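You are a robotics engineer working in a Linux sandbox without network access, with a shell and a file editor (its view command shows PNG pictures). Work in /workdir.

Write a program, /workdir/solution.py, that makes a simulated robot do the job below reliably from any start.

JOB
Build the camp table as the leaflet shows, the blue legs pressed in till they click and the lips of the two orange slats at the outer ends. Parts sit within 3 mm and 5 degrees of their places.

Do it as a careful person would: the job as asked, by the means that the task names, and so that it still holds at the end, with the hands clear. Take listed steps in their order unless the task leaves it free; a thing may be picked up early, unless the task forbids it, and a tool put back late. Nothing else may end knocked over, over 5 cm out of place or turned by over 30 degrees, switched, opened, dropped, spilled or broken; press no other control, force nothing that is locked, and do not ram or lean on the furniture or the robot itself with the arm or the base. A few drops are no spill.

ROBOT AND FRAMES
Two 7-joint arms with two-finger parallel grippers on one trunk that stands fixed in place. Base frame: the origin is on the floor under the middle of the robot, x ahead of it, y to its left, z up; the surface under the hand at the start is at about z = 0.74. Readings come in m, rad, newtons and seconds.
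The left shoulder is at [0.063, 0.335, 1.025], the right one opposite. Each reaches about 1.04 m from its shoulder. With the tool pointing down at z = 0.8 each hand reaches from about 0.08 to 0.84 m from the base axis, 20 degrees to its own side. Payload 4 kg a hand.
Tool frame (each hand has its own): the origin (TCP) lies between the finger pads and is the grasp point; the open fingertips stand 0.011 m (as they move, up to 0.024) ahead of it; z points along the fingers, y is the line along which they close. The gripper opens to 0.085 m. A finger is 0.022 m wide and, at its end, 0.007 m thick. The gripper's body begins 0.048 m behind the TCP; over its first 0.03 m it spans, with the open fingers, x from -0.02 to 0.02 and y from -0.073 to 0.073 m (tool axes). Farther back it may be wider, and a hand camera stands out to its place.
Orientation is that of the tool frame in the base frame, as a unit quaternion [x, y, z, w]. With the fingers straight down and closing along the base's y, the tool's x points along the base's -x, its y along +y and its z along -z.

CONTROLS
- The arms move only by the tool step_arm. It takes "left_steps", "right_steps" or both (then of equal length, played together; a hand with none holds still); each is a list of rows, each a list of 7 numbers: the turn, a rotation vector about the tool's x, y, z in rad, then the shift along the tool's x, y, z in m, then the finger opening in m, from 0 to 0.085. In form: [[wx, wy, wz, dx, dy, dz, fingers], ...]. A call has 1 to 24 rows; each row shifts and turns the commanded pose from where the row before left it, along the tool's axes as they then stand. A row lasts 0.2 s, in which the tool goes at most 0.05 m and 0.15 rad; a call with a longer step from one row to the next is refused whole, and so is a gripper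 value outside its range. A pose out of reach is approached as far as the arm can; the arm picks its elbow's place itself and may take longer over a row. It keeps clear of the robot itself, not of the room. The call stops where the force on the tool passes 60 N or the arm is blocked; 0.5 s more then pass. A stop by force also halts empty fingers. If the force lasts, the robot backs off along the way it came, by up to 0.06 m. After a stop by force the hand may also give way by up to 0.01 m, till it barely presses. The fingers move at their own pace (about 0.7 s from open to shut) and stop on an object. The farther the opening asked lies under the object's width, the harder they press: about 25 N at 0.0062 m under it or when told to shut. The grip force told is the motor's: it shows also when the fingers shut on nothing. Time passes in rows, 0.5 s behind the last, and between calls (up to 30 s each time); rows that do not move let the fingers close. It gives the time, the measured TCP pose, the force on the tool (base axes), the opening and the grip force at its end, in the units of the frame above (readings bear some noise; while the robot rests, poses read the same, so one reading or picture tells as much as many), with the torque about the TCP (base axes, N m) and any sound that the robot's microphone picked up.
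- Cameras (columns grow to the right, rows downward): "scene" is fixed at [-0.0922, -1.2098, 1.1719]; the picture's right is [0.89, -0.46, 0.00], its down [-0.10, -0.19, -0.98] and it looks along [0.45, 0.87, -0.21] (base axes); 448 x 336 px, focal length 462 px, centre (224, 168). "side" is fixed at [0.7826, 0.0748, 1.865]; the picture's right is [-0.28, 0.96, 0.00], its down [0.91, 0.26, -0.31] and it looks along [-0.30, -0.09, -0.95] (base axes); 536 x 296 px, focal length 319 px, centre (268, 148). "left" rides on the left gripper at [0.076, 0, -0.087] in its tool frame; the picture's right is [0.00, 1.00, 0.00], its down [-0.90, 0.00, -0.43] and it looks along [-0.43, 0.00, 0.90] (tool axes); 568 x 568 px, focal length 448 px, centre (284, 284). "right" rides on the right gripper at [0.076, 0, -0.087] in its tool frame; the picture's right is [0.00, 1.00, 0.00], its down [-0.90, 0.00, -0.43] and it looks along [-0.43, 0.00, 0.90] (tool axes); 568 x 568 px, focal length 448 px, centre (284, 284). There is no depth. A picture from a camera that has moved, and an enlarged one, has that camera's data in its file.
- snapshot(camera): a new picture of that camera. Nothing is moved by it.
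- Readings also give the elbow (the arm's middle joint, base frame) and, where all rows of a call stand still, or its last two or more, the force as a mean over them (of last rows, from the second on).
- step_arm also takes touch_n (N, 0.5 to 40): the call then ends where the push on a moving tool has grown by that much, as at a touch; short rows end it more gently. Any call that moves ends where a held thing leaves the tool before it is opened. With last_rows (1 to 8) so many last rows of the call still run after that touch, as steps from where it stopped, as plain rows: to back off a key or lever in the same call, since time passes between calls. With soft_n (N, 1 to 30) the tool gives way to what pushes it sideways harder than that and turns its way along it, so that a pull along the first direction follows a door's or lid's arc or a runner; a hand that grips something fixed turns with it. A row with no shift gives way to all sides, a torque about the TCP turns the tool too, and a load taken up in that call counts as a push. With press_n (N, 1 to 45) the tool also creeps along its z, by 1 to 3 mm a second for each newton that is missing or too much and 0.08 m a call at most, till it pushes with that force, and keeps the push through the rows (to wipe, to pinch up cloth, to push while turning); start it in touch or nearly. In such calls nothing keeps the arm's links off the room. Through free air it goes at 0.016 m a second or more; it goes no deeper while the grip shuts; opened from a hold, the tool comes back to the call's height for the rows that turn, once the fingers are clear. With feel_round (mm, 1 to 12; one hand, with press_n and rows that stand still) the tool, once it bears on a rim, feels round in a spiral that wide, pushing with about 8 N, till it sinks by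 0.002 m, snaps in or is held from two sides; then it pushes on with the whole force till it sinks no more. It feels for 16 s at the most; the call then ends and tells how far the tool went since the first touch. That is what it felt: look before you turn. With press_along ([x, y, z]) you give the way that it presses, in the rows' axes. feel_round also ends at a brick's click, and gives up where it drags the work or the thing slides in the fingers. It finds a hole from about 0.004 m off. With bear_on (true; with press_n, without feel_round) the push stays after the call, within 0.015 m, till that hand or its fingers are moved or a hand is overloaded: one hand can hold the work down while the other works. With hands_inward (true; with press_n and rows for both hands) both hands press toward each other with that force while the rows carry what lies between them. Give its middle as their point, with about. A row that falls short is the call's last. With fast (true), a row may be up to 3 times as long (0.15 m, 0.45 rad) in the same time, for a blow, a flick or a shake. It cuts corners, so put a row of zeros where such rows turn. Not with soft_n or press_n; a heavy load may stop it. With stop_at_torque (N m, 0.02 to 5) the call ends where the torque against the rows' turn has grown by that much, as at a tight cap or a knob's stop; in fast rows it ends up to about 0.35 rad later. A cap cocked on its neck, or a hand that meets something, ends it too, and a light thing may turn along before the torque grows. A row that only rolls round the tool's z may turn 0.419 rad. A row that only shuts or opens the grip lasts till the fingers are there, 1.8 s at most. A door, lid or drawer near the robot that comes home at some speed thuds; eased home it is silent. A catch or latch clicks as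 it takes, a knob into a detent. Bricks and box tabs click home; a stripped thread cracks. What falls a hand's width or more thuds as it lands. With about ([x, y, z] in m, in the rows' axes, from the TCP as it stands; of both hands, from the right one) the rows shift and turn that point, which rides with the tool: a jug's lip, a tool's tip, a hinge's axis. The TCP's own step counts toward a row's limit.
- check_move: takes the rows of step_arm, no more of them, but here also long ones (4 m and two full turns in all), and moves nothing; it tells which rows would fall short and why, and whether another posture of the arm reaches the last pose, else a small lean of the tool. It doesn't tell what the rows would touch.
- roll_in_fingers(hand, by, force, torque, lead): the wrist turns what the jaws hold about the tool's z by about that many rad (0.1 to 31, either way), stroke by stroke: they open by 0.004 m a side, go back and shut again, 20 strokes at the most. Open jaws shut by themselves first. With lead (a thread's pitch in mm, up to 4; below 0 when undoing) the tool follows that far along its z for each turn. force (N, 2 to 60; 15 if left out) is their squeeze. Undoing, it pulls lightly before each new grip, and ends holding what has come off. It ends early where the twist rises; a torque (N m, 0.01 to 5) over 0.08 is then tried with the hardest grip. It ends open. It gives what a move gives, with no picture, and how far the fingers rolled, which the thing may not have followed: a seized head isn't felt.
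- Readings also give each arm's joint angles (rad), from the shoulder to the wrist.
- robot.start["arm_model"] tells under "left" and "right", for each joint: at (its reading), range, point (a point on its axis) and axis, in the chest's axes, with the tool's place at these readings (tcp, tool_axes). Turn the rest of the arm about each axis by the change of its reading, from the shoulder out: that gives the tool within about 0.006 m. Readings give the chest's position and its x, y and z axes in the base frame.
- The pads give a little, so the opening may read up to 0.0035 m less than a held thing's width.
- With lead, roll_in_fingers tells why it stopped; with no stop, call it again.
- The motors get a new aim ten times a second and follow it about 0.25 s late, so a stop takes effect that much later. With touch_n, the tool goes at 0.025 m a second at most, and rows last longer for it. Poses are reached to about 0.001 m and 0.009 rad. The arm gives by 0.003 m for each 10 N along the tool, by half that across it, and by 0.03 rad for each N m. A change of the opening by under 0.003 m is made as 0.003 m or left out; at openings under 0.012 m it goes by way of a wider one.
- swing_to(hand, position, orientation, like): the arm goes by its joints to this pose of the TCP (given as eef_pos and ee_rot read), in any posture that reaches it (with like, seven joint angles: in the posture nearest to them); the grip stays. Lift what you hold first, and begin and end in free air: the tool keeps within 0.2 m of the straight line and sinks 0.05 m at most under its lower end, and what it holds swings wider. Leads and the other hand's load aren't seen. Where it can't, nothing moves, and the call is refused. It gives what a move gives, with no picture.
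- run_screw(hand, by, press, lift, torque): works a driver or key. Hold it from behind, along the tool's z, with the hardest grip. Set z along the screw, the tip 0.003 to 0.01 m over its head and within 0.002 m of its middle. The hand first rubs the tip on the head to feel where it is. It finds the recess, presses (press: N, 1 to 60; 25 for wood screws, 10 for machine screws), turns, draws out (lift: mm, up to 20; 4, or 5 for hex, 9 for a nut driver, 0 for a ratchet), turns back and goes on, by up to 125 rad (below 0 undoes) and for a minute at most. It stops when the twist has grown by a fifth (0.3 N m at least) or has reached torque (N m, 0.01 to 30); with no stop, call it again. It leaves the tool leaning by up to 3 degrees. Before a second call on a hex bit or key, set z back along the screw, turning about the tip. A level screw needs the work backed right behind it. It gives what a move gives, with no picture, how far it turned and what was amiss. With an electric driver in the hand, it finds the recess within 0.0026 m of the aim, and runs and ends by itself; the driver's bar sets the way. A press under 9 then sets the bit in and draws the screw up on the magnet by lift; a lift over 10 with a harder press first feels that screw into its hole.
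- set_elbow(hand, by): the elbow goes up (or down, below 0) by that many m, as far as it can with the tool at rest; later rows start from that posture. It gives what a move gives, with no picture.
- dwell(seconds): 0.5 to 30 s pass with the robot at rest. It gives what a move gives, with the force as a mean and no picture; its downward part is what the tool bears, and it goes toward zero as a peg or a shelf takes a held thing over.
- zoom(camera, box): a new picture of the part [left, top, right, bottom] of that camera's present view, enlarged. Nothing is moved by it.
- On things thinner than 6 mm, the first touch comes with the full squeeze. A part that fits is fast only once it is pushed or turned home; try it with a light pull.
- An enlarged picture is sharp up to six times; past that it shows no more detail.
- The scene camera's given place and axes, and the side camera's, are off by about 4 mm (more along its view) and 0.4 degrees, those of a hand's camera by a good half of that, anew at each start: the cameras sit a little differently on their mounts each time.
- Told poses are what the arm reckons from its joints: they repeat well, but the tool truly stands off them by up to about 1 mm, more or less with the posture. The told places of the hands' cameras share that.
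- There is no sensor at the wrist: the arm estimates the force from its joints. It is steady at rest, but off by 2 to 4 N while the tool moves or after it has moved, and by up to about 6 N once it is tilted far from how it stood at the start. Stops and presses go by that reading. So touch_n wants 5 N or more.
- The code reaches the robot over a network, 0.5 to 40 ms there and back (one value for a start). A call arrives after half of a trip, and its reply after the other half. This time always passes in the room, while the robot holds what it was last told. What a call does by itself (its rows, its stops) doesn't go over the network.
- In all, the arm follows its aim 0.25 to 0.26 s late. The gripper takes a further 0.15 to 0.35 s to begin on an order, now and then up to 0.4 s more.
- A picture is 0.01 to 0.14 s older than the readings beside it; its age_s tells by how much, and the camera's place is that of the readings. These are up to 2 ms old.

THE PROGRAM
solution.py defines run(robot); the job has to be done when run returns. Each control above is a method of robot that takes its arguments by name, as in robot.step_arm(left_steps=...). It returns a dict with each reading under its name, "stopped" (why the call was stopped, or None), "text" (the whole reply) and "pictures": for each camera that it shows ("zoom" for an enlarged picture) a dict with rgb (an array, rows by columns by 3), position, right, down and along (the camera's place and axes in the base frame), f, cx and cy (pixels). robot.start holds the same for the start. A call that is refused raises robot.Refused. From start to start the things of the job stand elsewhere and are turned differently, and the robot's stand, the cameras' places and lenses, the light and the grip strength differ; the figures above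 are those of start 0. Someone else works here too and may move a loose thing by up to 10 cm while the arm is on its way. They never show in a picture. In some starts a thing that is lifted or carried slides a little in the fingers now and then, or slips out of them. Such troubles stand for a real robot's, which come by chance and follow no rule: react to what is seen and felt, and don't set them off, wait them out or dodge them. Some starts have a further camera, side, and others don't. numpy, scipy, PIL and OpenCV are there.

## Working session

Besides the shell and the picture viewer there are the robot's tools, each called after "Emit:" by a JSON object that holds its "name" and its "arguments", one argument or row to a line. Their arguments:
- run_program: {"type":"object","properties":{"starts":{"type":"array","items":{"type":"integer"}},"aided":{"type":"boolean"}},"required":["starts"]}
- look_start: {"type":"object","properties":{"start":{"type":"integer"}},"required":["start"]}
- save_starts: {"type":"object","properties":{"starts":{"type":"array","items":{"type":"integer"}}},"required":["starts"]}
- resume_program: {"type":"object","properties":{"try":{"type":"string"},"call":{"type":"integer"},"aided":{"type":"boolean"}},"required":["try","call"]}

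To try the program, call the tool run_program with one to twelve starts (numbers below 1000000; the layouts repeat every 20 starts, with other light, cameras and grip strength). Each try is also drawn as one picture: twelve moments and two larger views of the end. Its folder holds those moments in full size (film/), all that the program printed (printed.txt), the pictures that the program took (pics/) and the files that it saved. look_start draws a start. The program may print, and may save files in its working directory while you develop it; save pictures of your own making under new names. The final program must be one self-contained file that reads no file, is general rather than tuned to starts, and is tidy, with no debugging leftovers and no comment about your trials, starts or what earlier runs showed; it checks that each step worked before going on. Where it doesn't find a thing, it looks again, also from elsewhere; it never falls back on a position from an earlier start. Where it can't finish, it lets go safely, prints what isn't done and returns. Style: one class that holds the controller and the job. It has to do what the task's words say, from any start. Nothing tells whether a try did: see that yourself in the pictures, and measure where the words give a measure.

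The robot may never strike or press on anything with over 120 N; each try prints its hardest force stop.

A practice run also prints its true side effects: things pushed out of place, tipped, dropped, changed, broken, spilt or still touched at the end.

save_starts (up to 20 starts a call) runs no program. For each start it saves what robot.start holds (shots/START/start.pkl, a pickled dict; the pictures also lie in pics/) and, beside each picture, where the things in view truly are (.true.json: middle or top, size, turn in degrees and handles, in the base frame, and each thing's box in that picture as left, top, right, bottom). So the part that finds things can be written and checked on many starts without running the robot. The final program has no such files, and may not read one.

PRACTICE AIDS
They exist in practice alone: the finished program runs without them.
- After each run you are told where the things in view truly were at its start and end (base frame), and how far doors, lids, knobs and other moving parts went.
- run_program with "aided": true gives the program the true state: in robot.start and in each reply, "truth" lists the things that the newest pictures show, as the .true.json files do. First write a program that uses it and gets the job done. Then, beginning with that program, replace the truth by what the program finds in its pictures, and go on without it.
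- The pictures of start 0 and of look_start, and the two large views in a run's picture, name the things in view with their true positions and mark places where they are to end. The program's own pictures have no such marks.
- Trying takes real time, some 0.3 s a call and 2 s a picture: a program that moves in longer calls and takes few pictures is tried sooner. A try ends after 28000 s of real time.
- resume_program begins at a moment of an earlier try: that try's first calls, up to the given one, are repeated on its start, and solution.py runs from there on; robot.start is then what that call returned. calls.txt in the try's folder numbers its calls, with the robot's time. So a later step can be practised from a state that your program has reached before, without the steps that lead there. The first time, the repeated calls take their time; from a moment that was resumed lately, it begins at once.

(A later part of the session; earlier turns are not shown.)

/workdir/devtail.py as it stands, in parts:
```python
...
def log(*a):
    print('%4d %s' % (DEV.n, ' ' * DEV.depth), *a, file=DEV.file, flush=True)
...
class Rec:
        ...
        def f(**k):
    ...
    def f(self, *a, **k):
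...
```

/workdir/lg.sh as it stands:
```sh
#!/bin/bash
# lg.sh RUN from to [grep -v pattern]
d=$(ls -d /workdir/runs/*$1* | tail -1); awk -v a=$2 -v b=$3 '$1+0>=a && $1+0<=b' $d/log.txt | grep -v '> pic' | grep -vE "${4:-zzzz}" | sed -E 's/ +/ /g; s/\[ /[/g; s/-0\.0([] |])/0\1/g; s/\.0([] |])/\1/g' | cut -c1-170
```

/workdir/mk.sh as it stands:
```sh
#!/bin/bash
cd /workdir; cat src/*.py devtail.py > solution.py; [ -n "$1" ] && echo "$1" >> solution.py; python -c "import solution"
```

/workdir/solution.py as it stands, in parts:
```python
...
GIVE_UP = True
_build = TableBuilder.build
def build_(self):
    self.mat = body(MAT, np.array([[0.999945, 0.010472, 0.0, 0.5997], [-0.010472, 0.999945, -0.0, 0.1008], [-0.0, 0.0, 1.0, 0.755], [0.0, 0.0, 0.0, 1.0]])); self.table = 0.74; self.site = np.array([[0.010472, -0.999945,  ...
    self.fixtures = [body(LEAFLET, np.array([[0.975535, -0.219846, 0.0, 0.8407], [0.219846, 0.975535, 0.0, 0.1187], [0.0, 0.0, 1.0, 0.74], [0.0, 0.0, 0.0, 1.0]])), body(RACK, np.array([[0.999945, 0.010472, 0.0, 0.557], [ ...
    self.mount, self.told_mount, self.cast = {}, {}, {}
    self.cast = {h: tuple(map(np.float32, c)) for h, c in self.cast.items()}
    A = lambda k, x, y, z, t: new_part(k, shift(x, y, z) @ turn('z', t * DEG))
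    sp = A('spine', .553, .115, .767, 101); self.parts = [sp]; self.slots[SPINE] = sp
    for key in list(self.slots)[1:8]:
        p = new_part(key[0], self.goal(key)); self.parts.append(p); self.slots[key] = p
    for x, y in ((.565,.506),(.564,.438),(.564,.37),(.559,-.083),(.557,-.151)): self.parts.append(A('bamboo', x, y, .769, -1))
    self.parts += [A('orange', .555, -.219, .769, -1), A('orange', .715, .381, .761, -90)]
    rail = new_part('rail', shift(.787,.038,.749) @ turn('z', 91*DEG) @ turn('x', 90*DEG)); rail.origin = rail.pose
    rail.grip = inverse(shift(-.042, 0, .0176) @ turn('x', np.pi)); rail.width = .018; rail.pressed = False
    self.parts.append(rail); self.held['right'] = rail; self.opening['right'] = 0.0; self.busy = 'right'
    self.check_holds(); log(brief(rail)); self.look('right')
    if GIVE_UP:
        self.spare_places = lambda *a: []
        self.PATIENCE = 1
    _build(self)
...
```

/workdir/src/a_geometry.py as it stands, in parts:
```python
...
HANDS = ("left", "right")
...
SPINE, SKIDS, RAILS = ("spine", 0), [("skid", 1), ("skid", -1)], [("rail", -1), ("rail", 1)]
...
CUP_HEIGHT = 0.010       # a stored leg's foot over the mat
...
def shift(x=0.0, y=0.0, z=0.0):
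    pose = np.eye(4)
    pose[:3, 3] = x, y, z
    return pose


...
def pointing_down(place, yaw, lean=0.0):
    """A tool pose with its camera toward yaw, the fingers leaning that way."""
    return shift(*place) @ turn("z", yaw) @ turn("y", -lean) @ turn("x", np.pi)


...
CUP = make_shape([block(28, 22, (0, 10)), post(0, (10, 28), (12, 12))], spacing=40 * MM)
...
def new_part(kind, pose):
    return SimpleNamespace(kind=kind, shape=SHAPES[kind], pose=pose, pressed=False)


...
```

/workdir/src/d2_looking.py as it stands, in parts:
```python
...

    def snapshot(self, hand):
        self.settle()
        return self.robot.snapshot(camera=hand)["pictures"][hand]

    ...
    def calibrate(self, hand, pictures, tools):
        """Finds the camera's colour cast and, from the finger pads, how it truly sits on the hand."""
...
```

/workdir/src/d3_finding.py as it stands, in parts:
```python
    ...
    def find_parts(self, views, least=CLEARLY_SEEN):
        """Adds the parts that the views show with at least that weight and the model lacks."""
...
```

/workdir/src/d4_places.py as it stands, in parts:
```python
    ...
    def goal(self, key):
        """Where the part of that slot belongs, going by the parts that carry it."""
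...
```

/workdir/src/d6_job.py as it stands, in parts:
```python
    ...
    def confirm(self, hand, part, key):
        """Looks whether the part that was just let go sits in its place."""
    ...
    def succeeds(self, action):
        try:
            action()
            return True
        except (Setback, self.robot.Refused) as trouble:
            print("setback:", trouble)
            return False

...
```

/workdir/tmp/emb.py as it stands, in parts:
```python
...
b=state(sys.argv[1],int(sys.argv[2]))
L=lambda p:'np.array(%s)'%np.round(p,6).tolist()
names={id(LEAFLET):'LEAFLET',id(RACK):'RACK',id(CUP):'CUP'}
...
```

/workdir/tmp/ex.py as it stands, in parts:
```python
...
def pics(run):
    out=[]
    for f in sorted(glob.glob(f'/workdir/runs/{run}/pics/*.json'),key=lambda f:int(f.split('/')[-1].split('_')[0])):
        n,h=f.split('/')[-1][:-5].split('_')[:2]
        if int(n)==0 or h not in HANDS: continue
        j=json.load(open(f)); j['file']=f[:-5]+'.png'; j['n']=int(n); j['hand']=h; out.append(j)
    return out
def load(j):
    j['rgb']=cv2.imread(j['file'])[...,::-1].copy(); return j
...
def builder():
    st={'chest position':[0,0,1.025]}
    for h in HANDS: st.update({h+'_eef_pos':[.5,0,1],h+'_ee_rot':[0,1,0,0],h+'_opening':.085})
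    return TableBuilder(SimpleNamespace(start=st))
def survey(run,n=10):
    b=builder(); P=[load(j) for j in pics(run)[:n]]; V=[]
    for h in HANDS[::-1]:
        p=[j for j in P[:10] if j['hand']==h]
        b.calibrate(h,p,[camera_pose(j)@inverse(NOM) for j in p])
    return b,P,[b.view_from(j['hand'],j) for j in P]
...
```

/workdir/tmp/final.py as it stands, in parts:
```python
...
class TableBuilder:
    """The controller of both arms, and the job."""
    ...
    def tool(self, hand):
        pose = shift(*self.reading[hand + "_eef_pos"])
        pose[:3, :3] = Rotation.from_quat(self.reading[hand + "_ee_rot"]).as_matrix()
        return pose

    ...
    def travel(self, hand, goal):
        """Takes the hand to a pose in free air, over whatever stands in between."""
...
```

```bash
cd /workdir/tmp && python - <<'E'
from ex import *
import pickle,re
rec=pickle.load(open('/workdir/runs/035_start223/rec.pkl','rb'))
snaps=[(k['camera'],rec[i-1][2]) for i,(n,k,r) in enumerate(rec) if n=='snapshot'][:10]
P=[load(j) for j in pics('035_start223')[:10]]; b=builder()
for h in HANDS:
    T=[]
    for c,r in snaps:
        if c==h: b.reading=r; T.append(b.tool(h))
    b.calibrate(h,[j for j in P if j['hand']==h],T)
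L=lambda p:'np.array(%s)'%np.round(p,6).tolist()
D=lambda d:'{%s}'%', '.join('%r: %s'%(k,L(np.array(v,float))) for k,v in d.items())
s=open('h223.txt').read()
s=re.sub(r'self.mount, self.told_mount, self.cast = .*','self.mount, self.told_mount, self.cast = %s, %s, %s'%(D(b.mount),D(b.told_mount),D(b.cast)),s)
s=s.replace("A('orange', .555, -.219, .769, -1), A('orange', .715, .381, .761, -90)","A('orange', .555, -.219, .769, 179), A('orange', .715, .381, .761, 90)")
open('h223.txt','w').write(s)
E
cd ..; ./mk.sh "GIVE_UP = True
$(cat tmp/h223.txt)" && echo ok
```

```text
ok
```

Emit:
{"name": "resume_program", "arguments": {
  "try": "034_start223",
  "call": 524
}}

```text
start 223: the program ran to its end; ended at 1137 s after 328 calls; force stops 0; side effects: none; picture: runs/039_start223/film.png
truly, at the start (base frame, m): table spine middle [0.534, 0.044, 0.767], turned 35.0 degrees; black table skid middle [0.823, 0.437, 0.761], turned -101.0 degrees; pegged table rail middle [0.695, 0.099, 0.77], turned -91.0 degrees; black table skid middle [0.83, -0.196, 0.76], turned -120.0 degrees; pegged table rail middle [0.787, 0.038, 0.749], turned 91.0 degrees; bamboo slat middle [0.565, 0.506, 0.769], turned -91.0 degrees; bamboo slat middle [0.564, 0.438, 0.769], turned -91.0 degrees; bamboo slat middle [0.563, 0.37, 0.769], turned -91.0 degrees; bamboo slat middle [0.558, -0.08, 0.769], turned -91.0 degrees; bamboo slat middle [0.557, -0.148, 0.769], turned -91.0 degrees; orange edge slat middle [0.563, 0.302, 0.773], turned -91.0 degrees; orange edge slat middle [0.556, -0.216, 0.773], turned -91.0 degrees; blue table leg middle [0.47, -0.288, 0.813], turned -91.0 degrees; blue table leg middle [0.525, -0.289, 0.813], turned -91.0 degrees; blue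 table leg middle [0.58, -0.289, 0.813], turned -91.0 degrees; blue table leg middle [0.635, -0.29, 0.813], turned -91.0 degrees
truly, at the end (base frame, m): table spine middle [0.553, 0.115, 0.767], turned 101.0 degrees; black table skid middle [0.533, 0.218, 0.767], turned 101.0 degrees; pegged table rail middle [0.485, 0.101, 0.854], turned -79.0 degrees; black table skid middle [0.574, 0.012, 0.767], turned -79.0 degrees; pegged table rail middle [0.622, 0.129, 0.854], turned 101.0 degrees; bamboo slat middle [0.571, 0.033, 0.863], turned -79.0 degrees; bamboo slat middle [0.538, 0.198, 0.863], turned -78.0 degrees; bamboo slat middle [0.545, 0.157, 0.863], turned -79.0 degrees; bamboo slat middle [0.554, 0.115, 0.863], turned -78.0 degrees; bamboo slat middle [0.562, 0.075, 0.863], turned -79.0 degrees; orange edge slat middle [0.529, 0.239, 0.868], turned 101.0 degrees; orange edge slat middle [0.579, -0.008, 0.868], turned -79.0 degrees; blue table leg middle [0.601, 0.232, 0.808], turned -78.0 degrees; blue table leg middle [0.505, -0.001, 0.808], turned -50.0 degrees; blue table leg middle [0.643, 0.026, 0.808], turned -49.0 degrees; blue table leg middle [0.464, 0.205, 0.808], turned -49.0 degrees
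the table is built
```

```bash
cd /workdir && ./lg.sh 039_start223 0 8 | cut -c1-170 | head -16; grep -cE 'SETBACK' runs/039_start223/log.txt; grep -n "def strain" -A22 src/c_plan.py
```

```text
 0 rail[460.8 -0.4 969|43.7 -0.3 -0.1]
 2 fit rail v1 [461.3 -0.8 968.7|43.9 0 0] d [0.3 -0.4 0.3] 0.3 n279 s0.42 x0.34 
 2 fill (rail,1) t=2 clock=785
 2 insert right (rail,1) [0 0 0|0 0 0] 
 2 line_up right (rail,1) [0 0 0|0 0 0] [0. 0. 23.] 
 3 > r 20 [616.5 77.4 932.7|-179.8 -0.3 101.4] F [-0.6 -1.2 -0.5] w 17.8 q7 1.13 
 4 > r 1 [620.7 81.2 912.6|-179.8 -0.3 101.4] F [-0.5 0.1 -1.5] w 17.8 q7 1.13 
 6 fit rail v1 [611.3 123.5 895.9|0.5 -0.4 101.5] d [-0.1 0.2 0.5] 0.4 n275 s0.49 x0.45 
 6 fit spine+7 v1 [552.7 116.5 767|0 0 101] d [-0.3 1.5 0. ] 0 n866 s0.56 x0.62 
 7 > r 1 [624.5 85.6 894.8|179.6 0 101.4] F [0.6 1.3 0.7] w 17.8 q7 1.12 
 8 > r 1 [628.1 88.7 893.9|179.8 0 101.4] F [1.2 1.7 2. ] w 17.8 q7 1.12 
0
17:def strain(shoulder, tool):
18-    """How awkward a tool pose is for an arm with its elbow up; infinite out of reach."""
19-    to_wrist = wrist(tool) - shoulder
20-    span, off_trunk = np.linalg.norm(to_wrist), np.hypot(*wrist(tool)[:2])
21-    if not NEAREST <= span <= FARTHEST + 0.006 or to_wrist[0] < 0.1 or off_trunk < 0.23:
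22-        return np.inf
23-    out = to_wrist / span
24-    ahead = (span ** 2 + FOREARM ** 2 - UPPER_ARM ** 2) / (2 * span * FOREARM)
25-    forearm = ahead * out - np.sqrt(1 - ahead ** 2) * unit(UP - out[2] * out)
26-    bend = np.arccos(forearm @ tool[:3, 2])
27-    roll = abs(np.arctan2(forearm @ tool[:3, 1], forearm @ tool[:3, 0]))
28-    if not 0.25 < bend < 1.95 or roll > 2.98:
29-        return np.inf
30-    return (0.2 * roll + 3 * ramp(roll, 2.4, 3.0) + 2 * ramp(span, 0.68, 0.73)
31-            + 2 * ramp(span, 0.29, 0.25) + 2 * ramp(bend, 0.5, 0.25) + ramp(bend, 1.75, 1.95)
32-            + 2 * ramp(off_trunk, 0.29, 0.23))
33-
34-
35-def within_reach(shoulder, tool):
36-    """The pose, shifted level toward or away from the shoulder as far as the arm needs."""
37-    to_wrist = wrist(tool) - shoulder
38-    flat = np.hypot(*to_wrist[:2])
39-    limits = np.sqrt(np.maximum(np.array([NEAREST + 0.01, FARTHEST]) ** 2 - to_wrist[2] ** 2, 0.02))
```

```bash
cd /workdir && python - <<'E'
s=open('tmp/h223.txt').read()
s=s.replace("    if GIVE_UP:\n","    _bt = self.best_turn; g0 = rail.width\n    self.best_turn = lambda h, g: None if self.held[h] is rail and rail.origin[2, 3] < .755 else _bt(h, g)\n    if GIVE_UP:\n")
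open('tmp/h223.txt','w').write(s)
E
./mk.sh "GIVE_UP = True
$(cat tmp/h223.txt)" && echo ok
```

```text
ok
```

Emit:
{"name": "resume_program", "arguments": {
  "try": "034_start223",
  "call": 524
}}

```text
start 223: the program ran to its end; ended at 802 s after 9 calls; force stops 0; side effects: none; picture: runs/040_start223/film.png
truly, at the start (base frame, m): table spine middle [0.534, 0.044, 0.767], turned 35.0 degrees; black table skid middle [0.823, 0.437, 0.761], turned -101.0 degrees; pegged table rail middle [0.695, 0.099, 0.77], turned -91.0 degrees; black table skid middle [0.83, -0.196, 0.76], turned -120.0 degrees; pegged table rail middle [0.787, 0.038, 0.749], turned 91.0 degrees; bamboo slat middle [0.565, 0.506, 0.769], turned -91.0 degrees; bamboo slat middle [0.564, 0.438, 0.769], turned -91.0 degrees; bamboo slat middle [0.563, 0.37, 0.769], turned -91.0 degrees; bamboo slat middle [0.558, -0.08, 0.769], turned -91.0 degrees; bamboo slat middle [0.557, -0.148, 0.769], turned -91.0 degrees; orange edge slat middle [0.563, 0.302, 0.773], turned -91.0 degrees; orange edge slat middle [0.556, -0.216, 0.773], turned -91.0 degrees; blue table leg middle [0.47, -0.288, 0.813], turned -91.0 degrees; blue table leg middle [0.525, -0.289, 0.813], turned -91.0 degrees; blue table leg middle [0.58, -0.289, 0.813], turned -91.0 degrees; blue table leg middle [0.635, -0.29, 0.813], turned -91.0 degrees
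truly, at the end (base frame, m): table spine middle [0.553, 0.115, 0.767], turned 101.0 degrees; black table skid middle [0.533, 0.218, 0.767], turned 101.0 degrees; pegged table rail middle [0.485, 0.102, 0.854], turned -79.0 degrees; black table skid middle [0.573, 0.012, 0.767], turned -79.0 degrees; pegged table rail middle [0.576, -0.139, 0.79], turned 0.0 degrees; bamboo slat middle [0.565, 0.506, 0.769], turned -91.0 degrees; bamboo slat middle [0.564, 0.438, 0.769], turned -91.0 degrees; bamboo slat middle [0.564, 0.37, 0.769], turned -91.0 degrees; bamboo slat middle [0.559, -0.083, 0.769], turned -91.0 degrees; bamboo slat middle [0.557, -0.151, 0.769], turned -91.0 degrees; orange edge slat middle [0.715, 0.381, 0.765], turned 180.0 degrees; orange edge slat middle [0.555, -0.219, 0.773], turned -91.0 degrees; blue table leg middle [0.602, 0.232, 0.808], turned -78.0 degrees; blue table leg middle [0.504, -0.001, 0.808], turned -50.0 degrees; blue table leg middle [0.642, 0.025, 0.808], turned -50.0 degrees; slat rest middle [0.564, 0.404, 0.759], turned -91.0 degrees
setback: there is no room to lay the rail down
setback: there is no room to lay the rail down
setback: there is no room to lay the rail down
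not done: rail, bamboo, orange
```

```bash
cd /workdir && ./mk.sh "GIVE_UP = False
$(cat tmp/h223.txt)" && echo ok
```

```text
ok
```

Emit:
{"name": "resume_program", "arguments": {
  "try": "034_start223",
  "call": 524
}}

```text
start 223: the program ran to its end; ended at 1157 s after 345 calls; force stops 0; side effects: none; picture: runs/041_start223/film.png
truly, at the start (base frame, m): table spine middle [0.534, 0.044, 0.767], turned 35.0 degrees; black table skid middle [0.823, 0.437, 0.761], turned -101.0 degrees; pegged table rail middle [0.695, 0.099, 0.77], turned -91.0 degrees; black table skid middle [0.83, -0.196, 0.76], turned -120.0 degrees; pegged table rail middle [0.787, 0.038, 0.749], turned 91.0 degrees; bamboo slat middle [0.565, 0.506, 0.769], turned -91.0 degrees; bamboo slat middle [0.564, 0.438, 0.769], turned -91.0 degrees; bamboo slat middle [0.563, 0.37, 0.769], turned -91.0 degrees; bamboo slat middle [0.558, -0.08, 0.769], turned -91.0 degrees; bamboo slat middle [0.557, -0.148, 0.769], turned -91.0 degrees; orange edge slat middle [0.563, 0.302, 0.773], turned -91.0 degrees; orange edge slat middle [0.556, -0.216, 0.773], turned -91.0 degrees; blue table leg middle [0.47, -0.288, 0.813], turned -91.0 degrees; blue table leg middle [0.525, -0.289, 0.813], turned -91.0 degrees; blue table leg middle [0.58, -0.289, 0.813], turned -91.0 degrees; blue table leg middle [0.635, -0.29, 0.813], turned -91.0 degrees
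truly, at the end (base frame, m): table spine middle [0.553, 0.114, 0.767], turned 101.0 degrees; black table skid middle [0.533, 0.217, 0.767], turned 100.0 degrees; pegged table rail middle [0.484, 0.102, 0.854], turned -79.0 degrees; black table skid middle [0.573, 0.011, 0.767], turned -80.0 degrees; pegged table rail middle [0.621, 0.125, 0.854], turned 101.0 degrees; bamboo slat middle [0.569, 0.031, 0.863], turned -80.0 degrees; bamboo slat middle [0.537, 0.196, 0.863], turned -80.0 degrees; bamboo slat middle [0.545, 0.155, 0.863], turned -80.0 degrees; bamboo slat middle [0.553, 0.114, 0.863], turned -80.0 degrees; bamboo slat middle [0.561, 0.073, 0.863], turned -80.0 degrees; orange edge slat middle [0.529, 0.237, 0.868], turned 100.0 degrees; orange edge slat middle [0.577, -0.01, 0.868], turned -80.0 degrees; blue table leg middle [0.602, 0.229, 0.808], turned -79.0 degrees; blue table leg middle [0.504, -0.001, 0.808], turned -51.0 degrees; blue table leg middle [0.642, 0.022, 0.808], turned -51.0 degrees; blue table leg middle [0.464, 0.206, 0.808], turned -51.0 degrees
the table is built
```

```bash
cd /workdir && cp -r src old/src_041 && grep snapshot runs/034_start223/calls.txt | sed -n 30p && ls runs/034_start223/pics/*.png | xargs -n1 basename | grep -v ^000 | sed -n 30p && python - <<'E'
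s=open('tmp/h223.txt').read()
head=s[:s.index("    sp = A('spine'")]
s=head+'''    sp = A('spine', .533, .131, .767, 91); self.parts = [sp]; self.slots[SPINE] = sp
    self.slots[SKIDS[0]] = p = new_part('skid', self.goal(SKIDS[0])); self.parts.append(p)
    skid = A('skid', .531, .004, .767, 0); self.parts.append(skid)
    for x, y in ((.565,.506),(.564,.438),(.564,.37),(.558,-.08),(.557,-.148)): self.parts.append(A('bamboo', x, y, .769, -1))
    self.parts += [A('orange', .557, -.216, .769, 179), A('orange', .562, .302, .769, 179)]
    self.parts += [new_part('leg', f.pose @ shift(z=CUP_HEIGHT)) for f in self.fixtures if f.shape is CUP]
    self.busy = 'right'; self.opening['right'] = 0.06
    self.find_parts(self.survey(self.LOOKOUTS))
    self.travel('right', pointing_down((.53, .004, .85), 0))
    log('CONFIRMED', self.succeeds(lambda: self.confirm('right', skid, SKIDS[1])))
    _build(self)
TableBuilder.build = build_
'''
open('tmp/h223b.txt','w').write(s)
E
./mk.sh "$(cat tmp/h223b.txt)" && echo ok
```

```text
139 204.4 s snapshot
162_right.png
ok
```

Emit:
{"name": "resume_program", "arguments": {
  "try": "034_start223",
  "call": 139
}}

```text
start 223: the program ran to its end; ended at 1030 s after 699 calls; force stops 0; side effects: none; picture: runs/042_start223/film.png
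truly, at the start (base frame, m): table spine middle [0.534, 0.044, 0.767], turned 35.0 degrees; black table skid middle [0.823, 0.437, 0.761], turned -101.0 degrees; pegged table rail middle [0.695, 0.099, 0.77], turned -91.0 degrees; black table skid middle [0.83, -0.196, 0.76], turned -120.0 degrees; pegged table rail middle [0.787, 0.038, 0.749], turned 91.0 degrees; bamboo slat middle [0.565, 0.506, 0.769], turned -91.0 degrees; bamboo slat middle [0.564, 0.438, 0.769], turned -91.0 degrees; bamboo slat middle [0.563, 0.37, 0.769], turned -91.0 degrees; bamboo slat middle [0.558, -0.08, 0.769], turned -91.0 degrees; bamboo slat middle [0.557, -0.148, 0.769], turned -91.0 degrees; orange edge slat middle [0.563, 0.302, 0.773], turned -91.0 degrees; orange edge slat middle [0.556, -0.216, 0.773], turned -91.0 degrees; blue table leg middle [0.47, -0.288, 0.813], turned -91.0 degrees; blue table leg middle [0.525, -0.289, 0.813], turned -91.0 degrees; blue table leg middle [0.58, -0.289, 0.813], turned -91.0 degrees; blue table leg middle [0.635, -0.29, 0.813], turned -91.0 degrees
truly, at the end (base frame, m): table spine middle [0.533, 0.111, 0.767], turned 92.0 degrees; black table skid middle [0.531, 0.216, 0.767], turned 92.0 degrees; pegged table rail middle [0.464, 0.108, 0.854], turned -88.0 degrees; black table skid middle [0.536, 0.006, 0.767], turned -88.0 degrees; pegged table rail middle [0.604, 0.114, 0.854], turned 92.0 degrees; bamboo slat middle [0.536, 0.027, 0.863], turned -87.0 degrees; bamboo slat middle [0.531, 0.195, 0.863], turned -87.0 degrees; bamboo slat middle [0.532, 0.152, 0.863], turned -87.0 degrees; bamboo slat middle [0.533, 0.111, 0.863], turned -87.0 degrees; bamboo slat middle [0.535, 0.07, 0.863], turned -87.0 degrees; orange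 edge slat middle [0.531, 0.237, 0.868], turned 92.0 degrees; orange edge slat middle [0.538, -0.015, 0.868], turned -87.0 degrees; blue table leg middle [0.601, 0.219, 0.808], turned -58.0 degrees; blue table leg middle [0.467, 0.003, 0.808], turned -57.0 degrees; blue table leg middle [0.606, 0.009, 0.808], turned -58.0 degrees; blue table leg middle [0.461, 0.213, 0.808], turned -27.0 degrees
setback: the skid does not sit in its place
the table is built
```

```bash
cd /workdir && ls runs | tail -1; grep -E 'SETBACK|END|CONFIRMED|square_up|shift_aside|hand_over|(take|confirm) (left|right) skid' runs/042_start223/log.txt | cut -c1-150; (timeout 560 python -u dry.py 3 6 18 19 2>&1 | tail -8 | cut -c1-200)
```

```text
042_start223
  35  confirm right skid[531.0 4.0 767.0|0.0 0.0 0.0] (skid,-1) 
  41   SETBACK the skid does not sit in its place
  41  CONFIRMED False
  68   shift_aside orange[562.0 301.7 769.2|0.4 -0.1 179.4] 
  86   take left skid[529.8 4.2 767.2|-0.9 -0.2 0.3] way[32.0 0.0 16.1|180.0 0.0 0.0]38 
 112   confirm left skid[532.8 29.2 766.6|-0.2 -0.2 0.4] (skid,-1) 
 271   square_up 
 362    hand_over plan(over 2.1 way[46.2 -0.0 18.5|180.0 -15.0 180.0]38) 
 699  END t=645
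  File "/workdir/dry.py", line 47, in take
    def take(b,h,p,w): R.width[h]=w.width; R.target=p; return T._take(b,h,p,w)
                                                              ~~~~~~~^^^^^^^^^
  File "<string>", line 47, in f
  File "sol", line 1853, in take
AttributeError: 'types.SimpleNamespace' object has no attribute 'cross_share'

   calls 9 clock 29 t 1 bad [1]
```

```bash
cd /workdir && grep -n "share=" dry.py | cut -c1-160; sed -i 's/\bshare=/cross_share=.6,share=/' dry.py; (timeout 570 python -u dry.py 0 1 2 3 4 5 6 7 8 9 > tmp/dry1.txt 2>&1 & timeout 570 python -u dry.py 10 11 12 13 14 15 16 17 18 19 > tmp/dry2.txt 2>&1; wait); cat tmp/dry1.txt tmp/dry2.txt | grep -E "calls|rror|setback|not done" | cut -c1-100
```

```text
45:    T.measure=lambda b,things,*a,**k: SimpleNamespace(poses=[t.pose for t in things],good=True,evidence=1,count=500,share=.6)
   calls 333 clock 468 t 11 bad [-134]
   calls 343 clock 488 t 12 bad [-148, 1, 6]
   calls 354 clock 507 t 29 bad [-136, 1]
   calls 336 clock 480 t 11 bad [-138, 1, 2, 4, 6]
   calls 331 clock 462 t 10 bad [-136, 1]
   calls 335 clock 482 t 12 bad [-140, 1]
   calls 332 clock 463 t 12 bad [-136]
   calls 337 clock 472 t 16 bad [-136]
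   calls 334 clock 477 t 12 bad [-137, 1, 6]
   calls 333 clock 474 t 11 bad [-136, 1, 2, 4, 6]
   calls 332 clock 470 t 12 bad [-137, 1]
   calls 333 clock 463 t 13 bad [-136]
   calls 332 clock 465 t 10 bad [-137, 1, 2, 6]
   calls 334 clock 474 t 11 bad [-137, 1, 2, 6]
   calls 333 clock 470 t 11 bad [-137, 1, 6]
   calls 337 clock 481 t 12 bad [-137, 1, 2, 4, 6]
   calls 336 clock 479 t 13 bad [-139, 1, 127, 144, 164, 332]
```

```bash
cd /workdir && grep -n "bad" dry.py | cut -c1-220; cat tmp/dry1.txt tmp/dry2.txt | grep -vE "calls" | cut -c1-110 | sort | uniq -c | sort -rn | head -12; tail -12 tmp/dry2.txt | cut -c1-160
```

```text
10:        s.start=pickle.load(open('/workdir/shots/%d/start.pkl'%L,'rb')); s.r={k:v for k,v in s.start.items() if k!='pictures'}; s.width=dict.fromkeys(HANDS,0.); s.P={}; s.bad=[]
24:                if strain(b.shoulder[h],p)==np.inf: s.bad.append(DEV.n+1); log('INF',h,ps(p),'span %.3f'%np.linalg.norm(wrist(p)-b.shoulder[h]))
26:                if c<-0.0005: s.bad.append(-DEV.n-1); log('HIT',h,ps(p),c)
53:    DEV.n=0; DEV.depth=0; DEV.t0=t=time.time(); print(L,end=' '); run(R,'/workdir/tmp/dry%d.txt'%L); print('   calls',DEV.n,'clock %.0f'%R.r['clock'],'t %.0f'%(time.time()-t),'bad',sorted(set(R.bad)))
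      2    0  fill (spine,0) t=0 clock=0
      1 9 the table is built
      1 8 the table is built
      1 7 the table is built
      1 6 the table is built
      1 5 the table is built
      1 4 the table is built
      1 3 the table is built
      1 2 the table is built
      1 19 the table is built
      1 18 the table is built
      1 17 the table is built
 336    > r 1 [451.0 -103.5 923.2|180.0 0.0 0.4] F [0. 0. 0.] w 0.0 q7 -2.58  snap
 336   confirm right orange[451.0 -103.5 863.0|0.0 0.0 -179.6] (orange,-3) 
 337    > r 1 [451.0 -103.5 953.2|180.0 0.0 0.4] F [0. 0. 0.] w 60.0 q7 -2.58  snap
 338    > r 2 [451.0 -103.5 1033.2|180.0 0.0 0.4] F [0. 0. 0.] w 60.0 q7 -2.58  snap
 338  inspect 
 339   > r 4 [360.0 -57.5 1010.0|180.0 -25.0 0.0] F [0. 0. 0.] w 85.0 q7 -2.58  snap
 340   > r 4 [480.0 -57.5 1010.0|180.0 -25.0 -0.0] F [0. 0. 0.] w 85.0 q7 -2.58  snap
 341   > r 5 [480.0 102.5 1010.0|180.0 -25.0 0.0] F [0. 0. 0.] w 85.0 q7 -2.58  snap
 342   > r 4 [360.0 102.5 1010.0|180.0 -25.0 0.0] F [0. 0. 0.] w 85.0 q7 -2.58  snap
 342  check_built 4 items 
 343  > r 16 [360.0 -520.0 1020.0|180.0 0.0 -17.2] F [0. 0. 0.] w 85.0 q7 -2.58  snap
 343  END t=12
```

```bash
cd /workdir && cat src/*.py > solution.py && python -c "import solution; print('ok')" && awk 'length>120' solution.py | wc -l && grep -cE "DEV|pickle|truth|open\(" solution.py; cp solution.py old/solution_043_clean.py
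```

```text
ok
0
0
```

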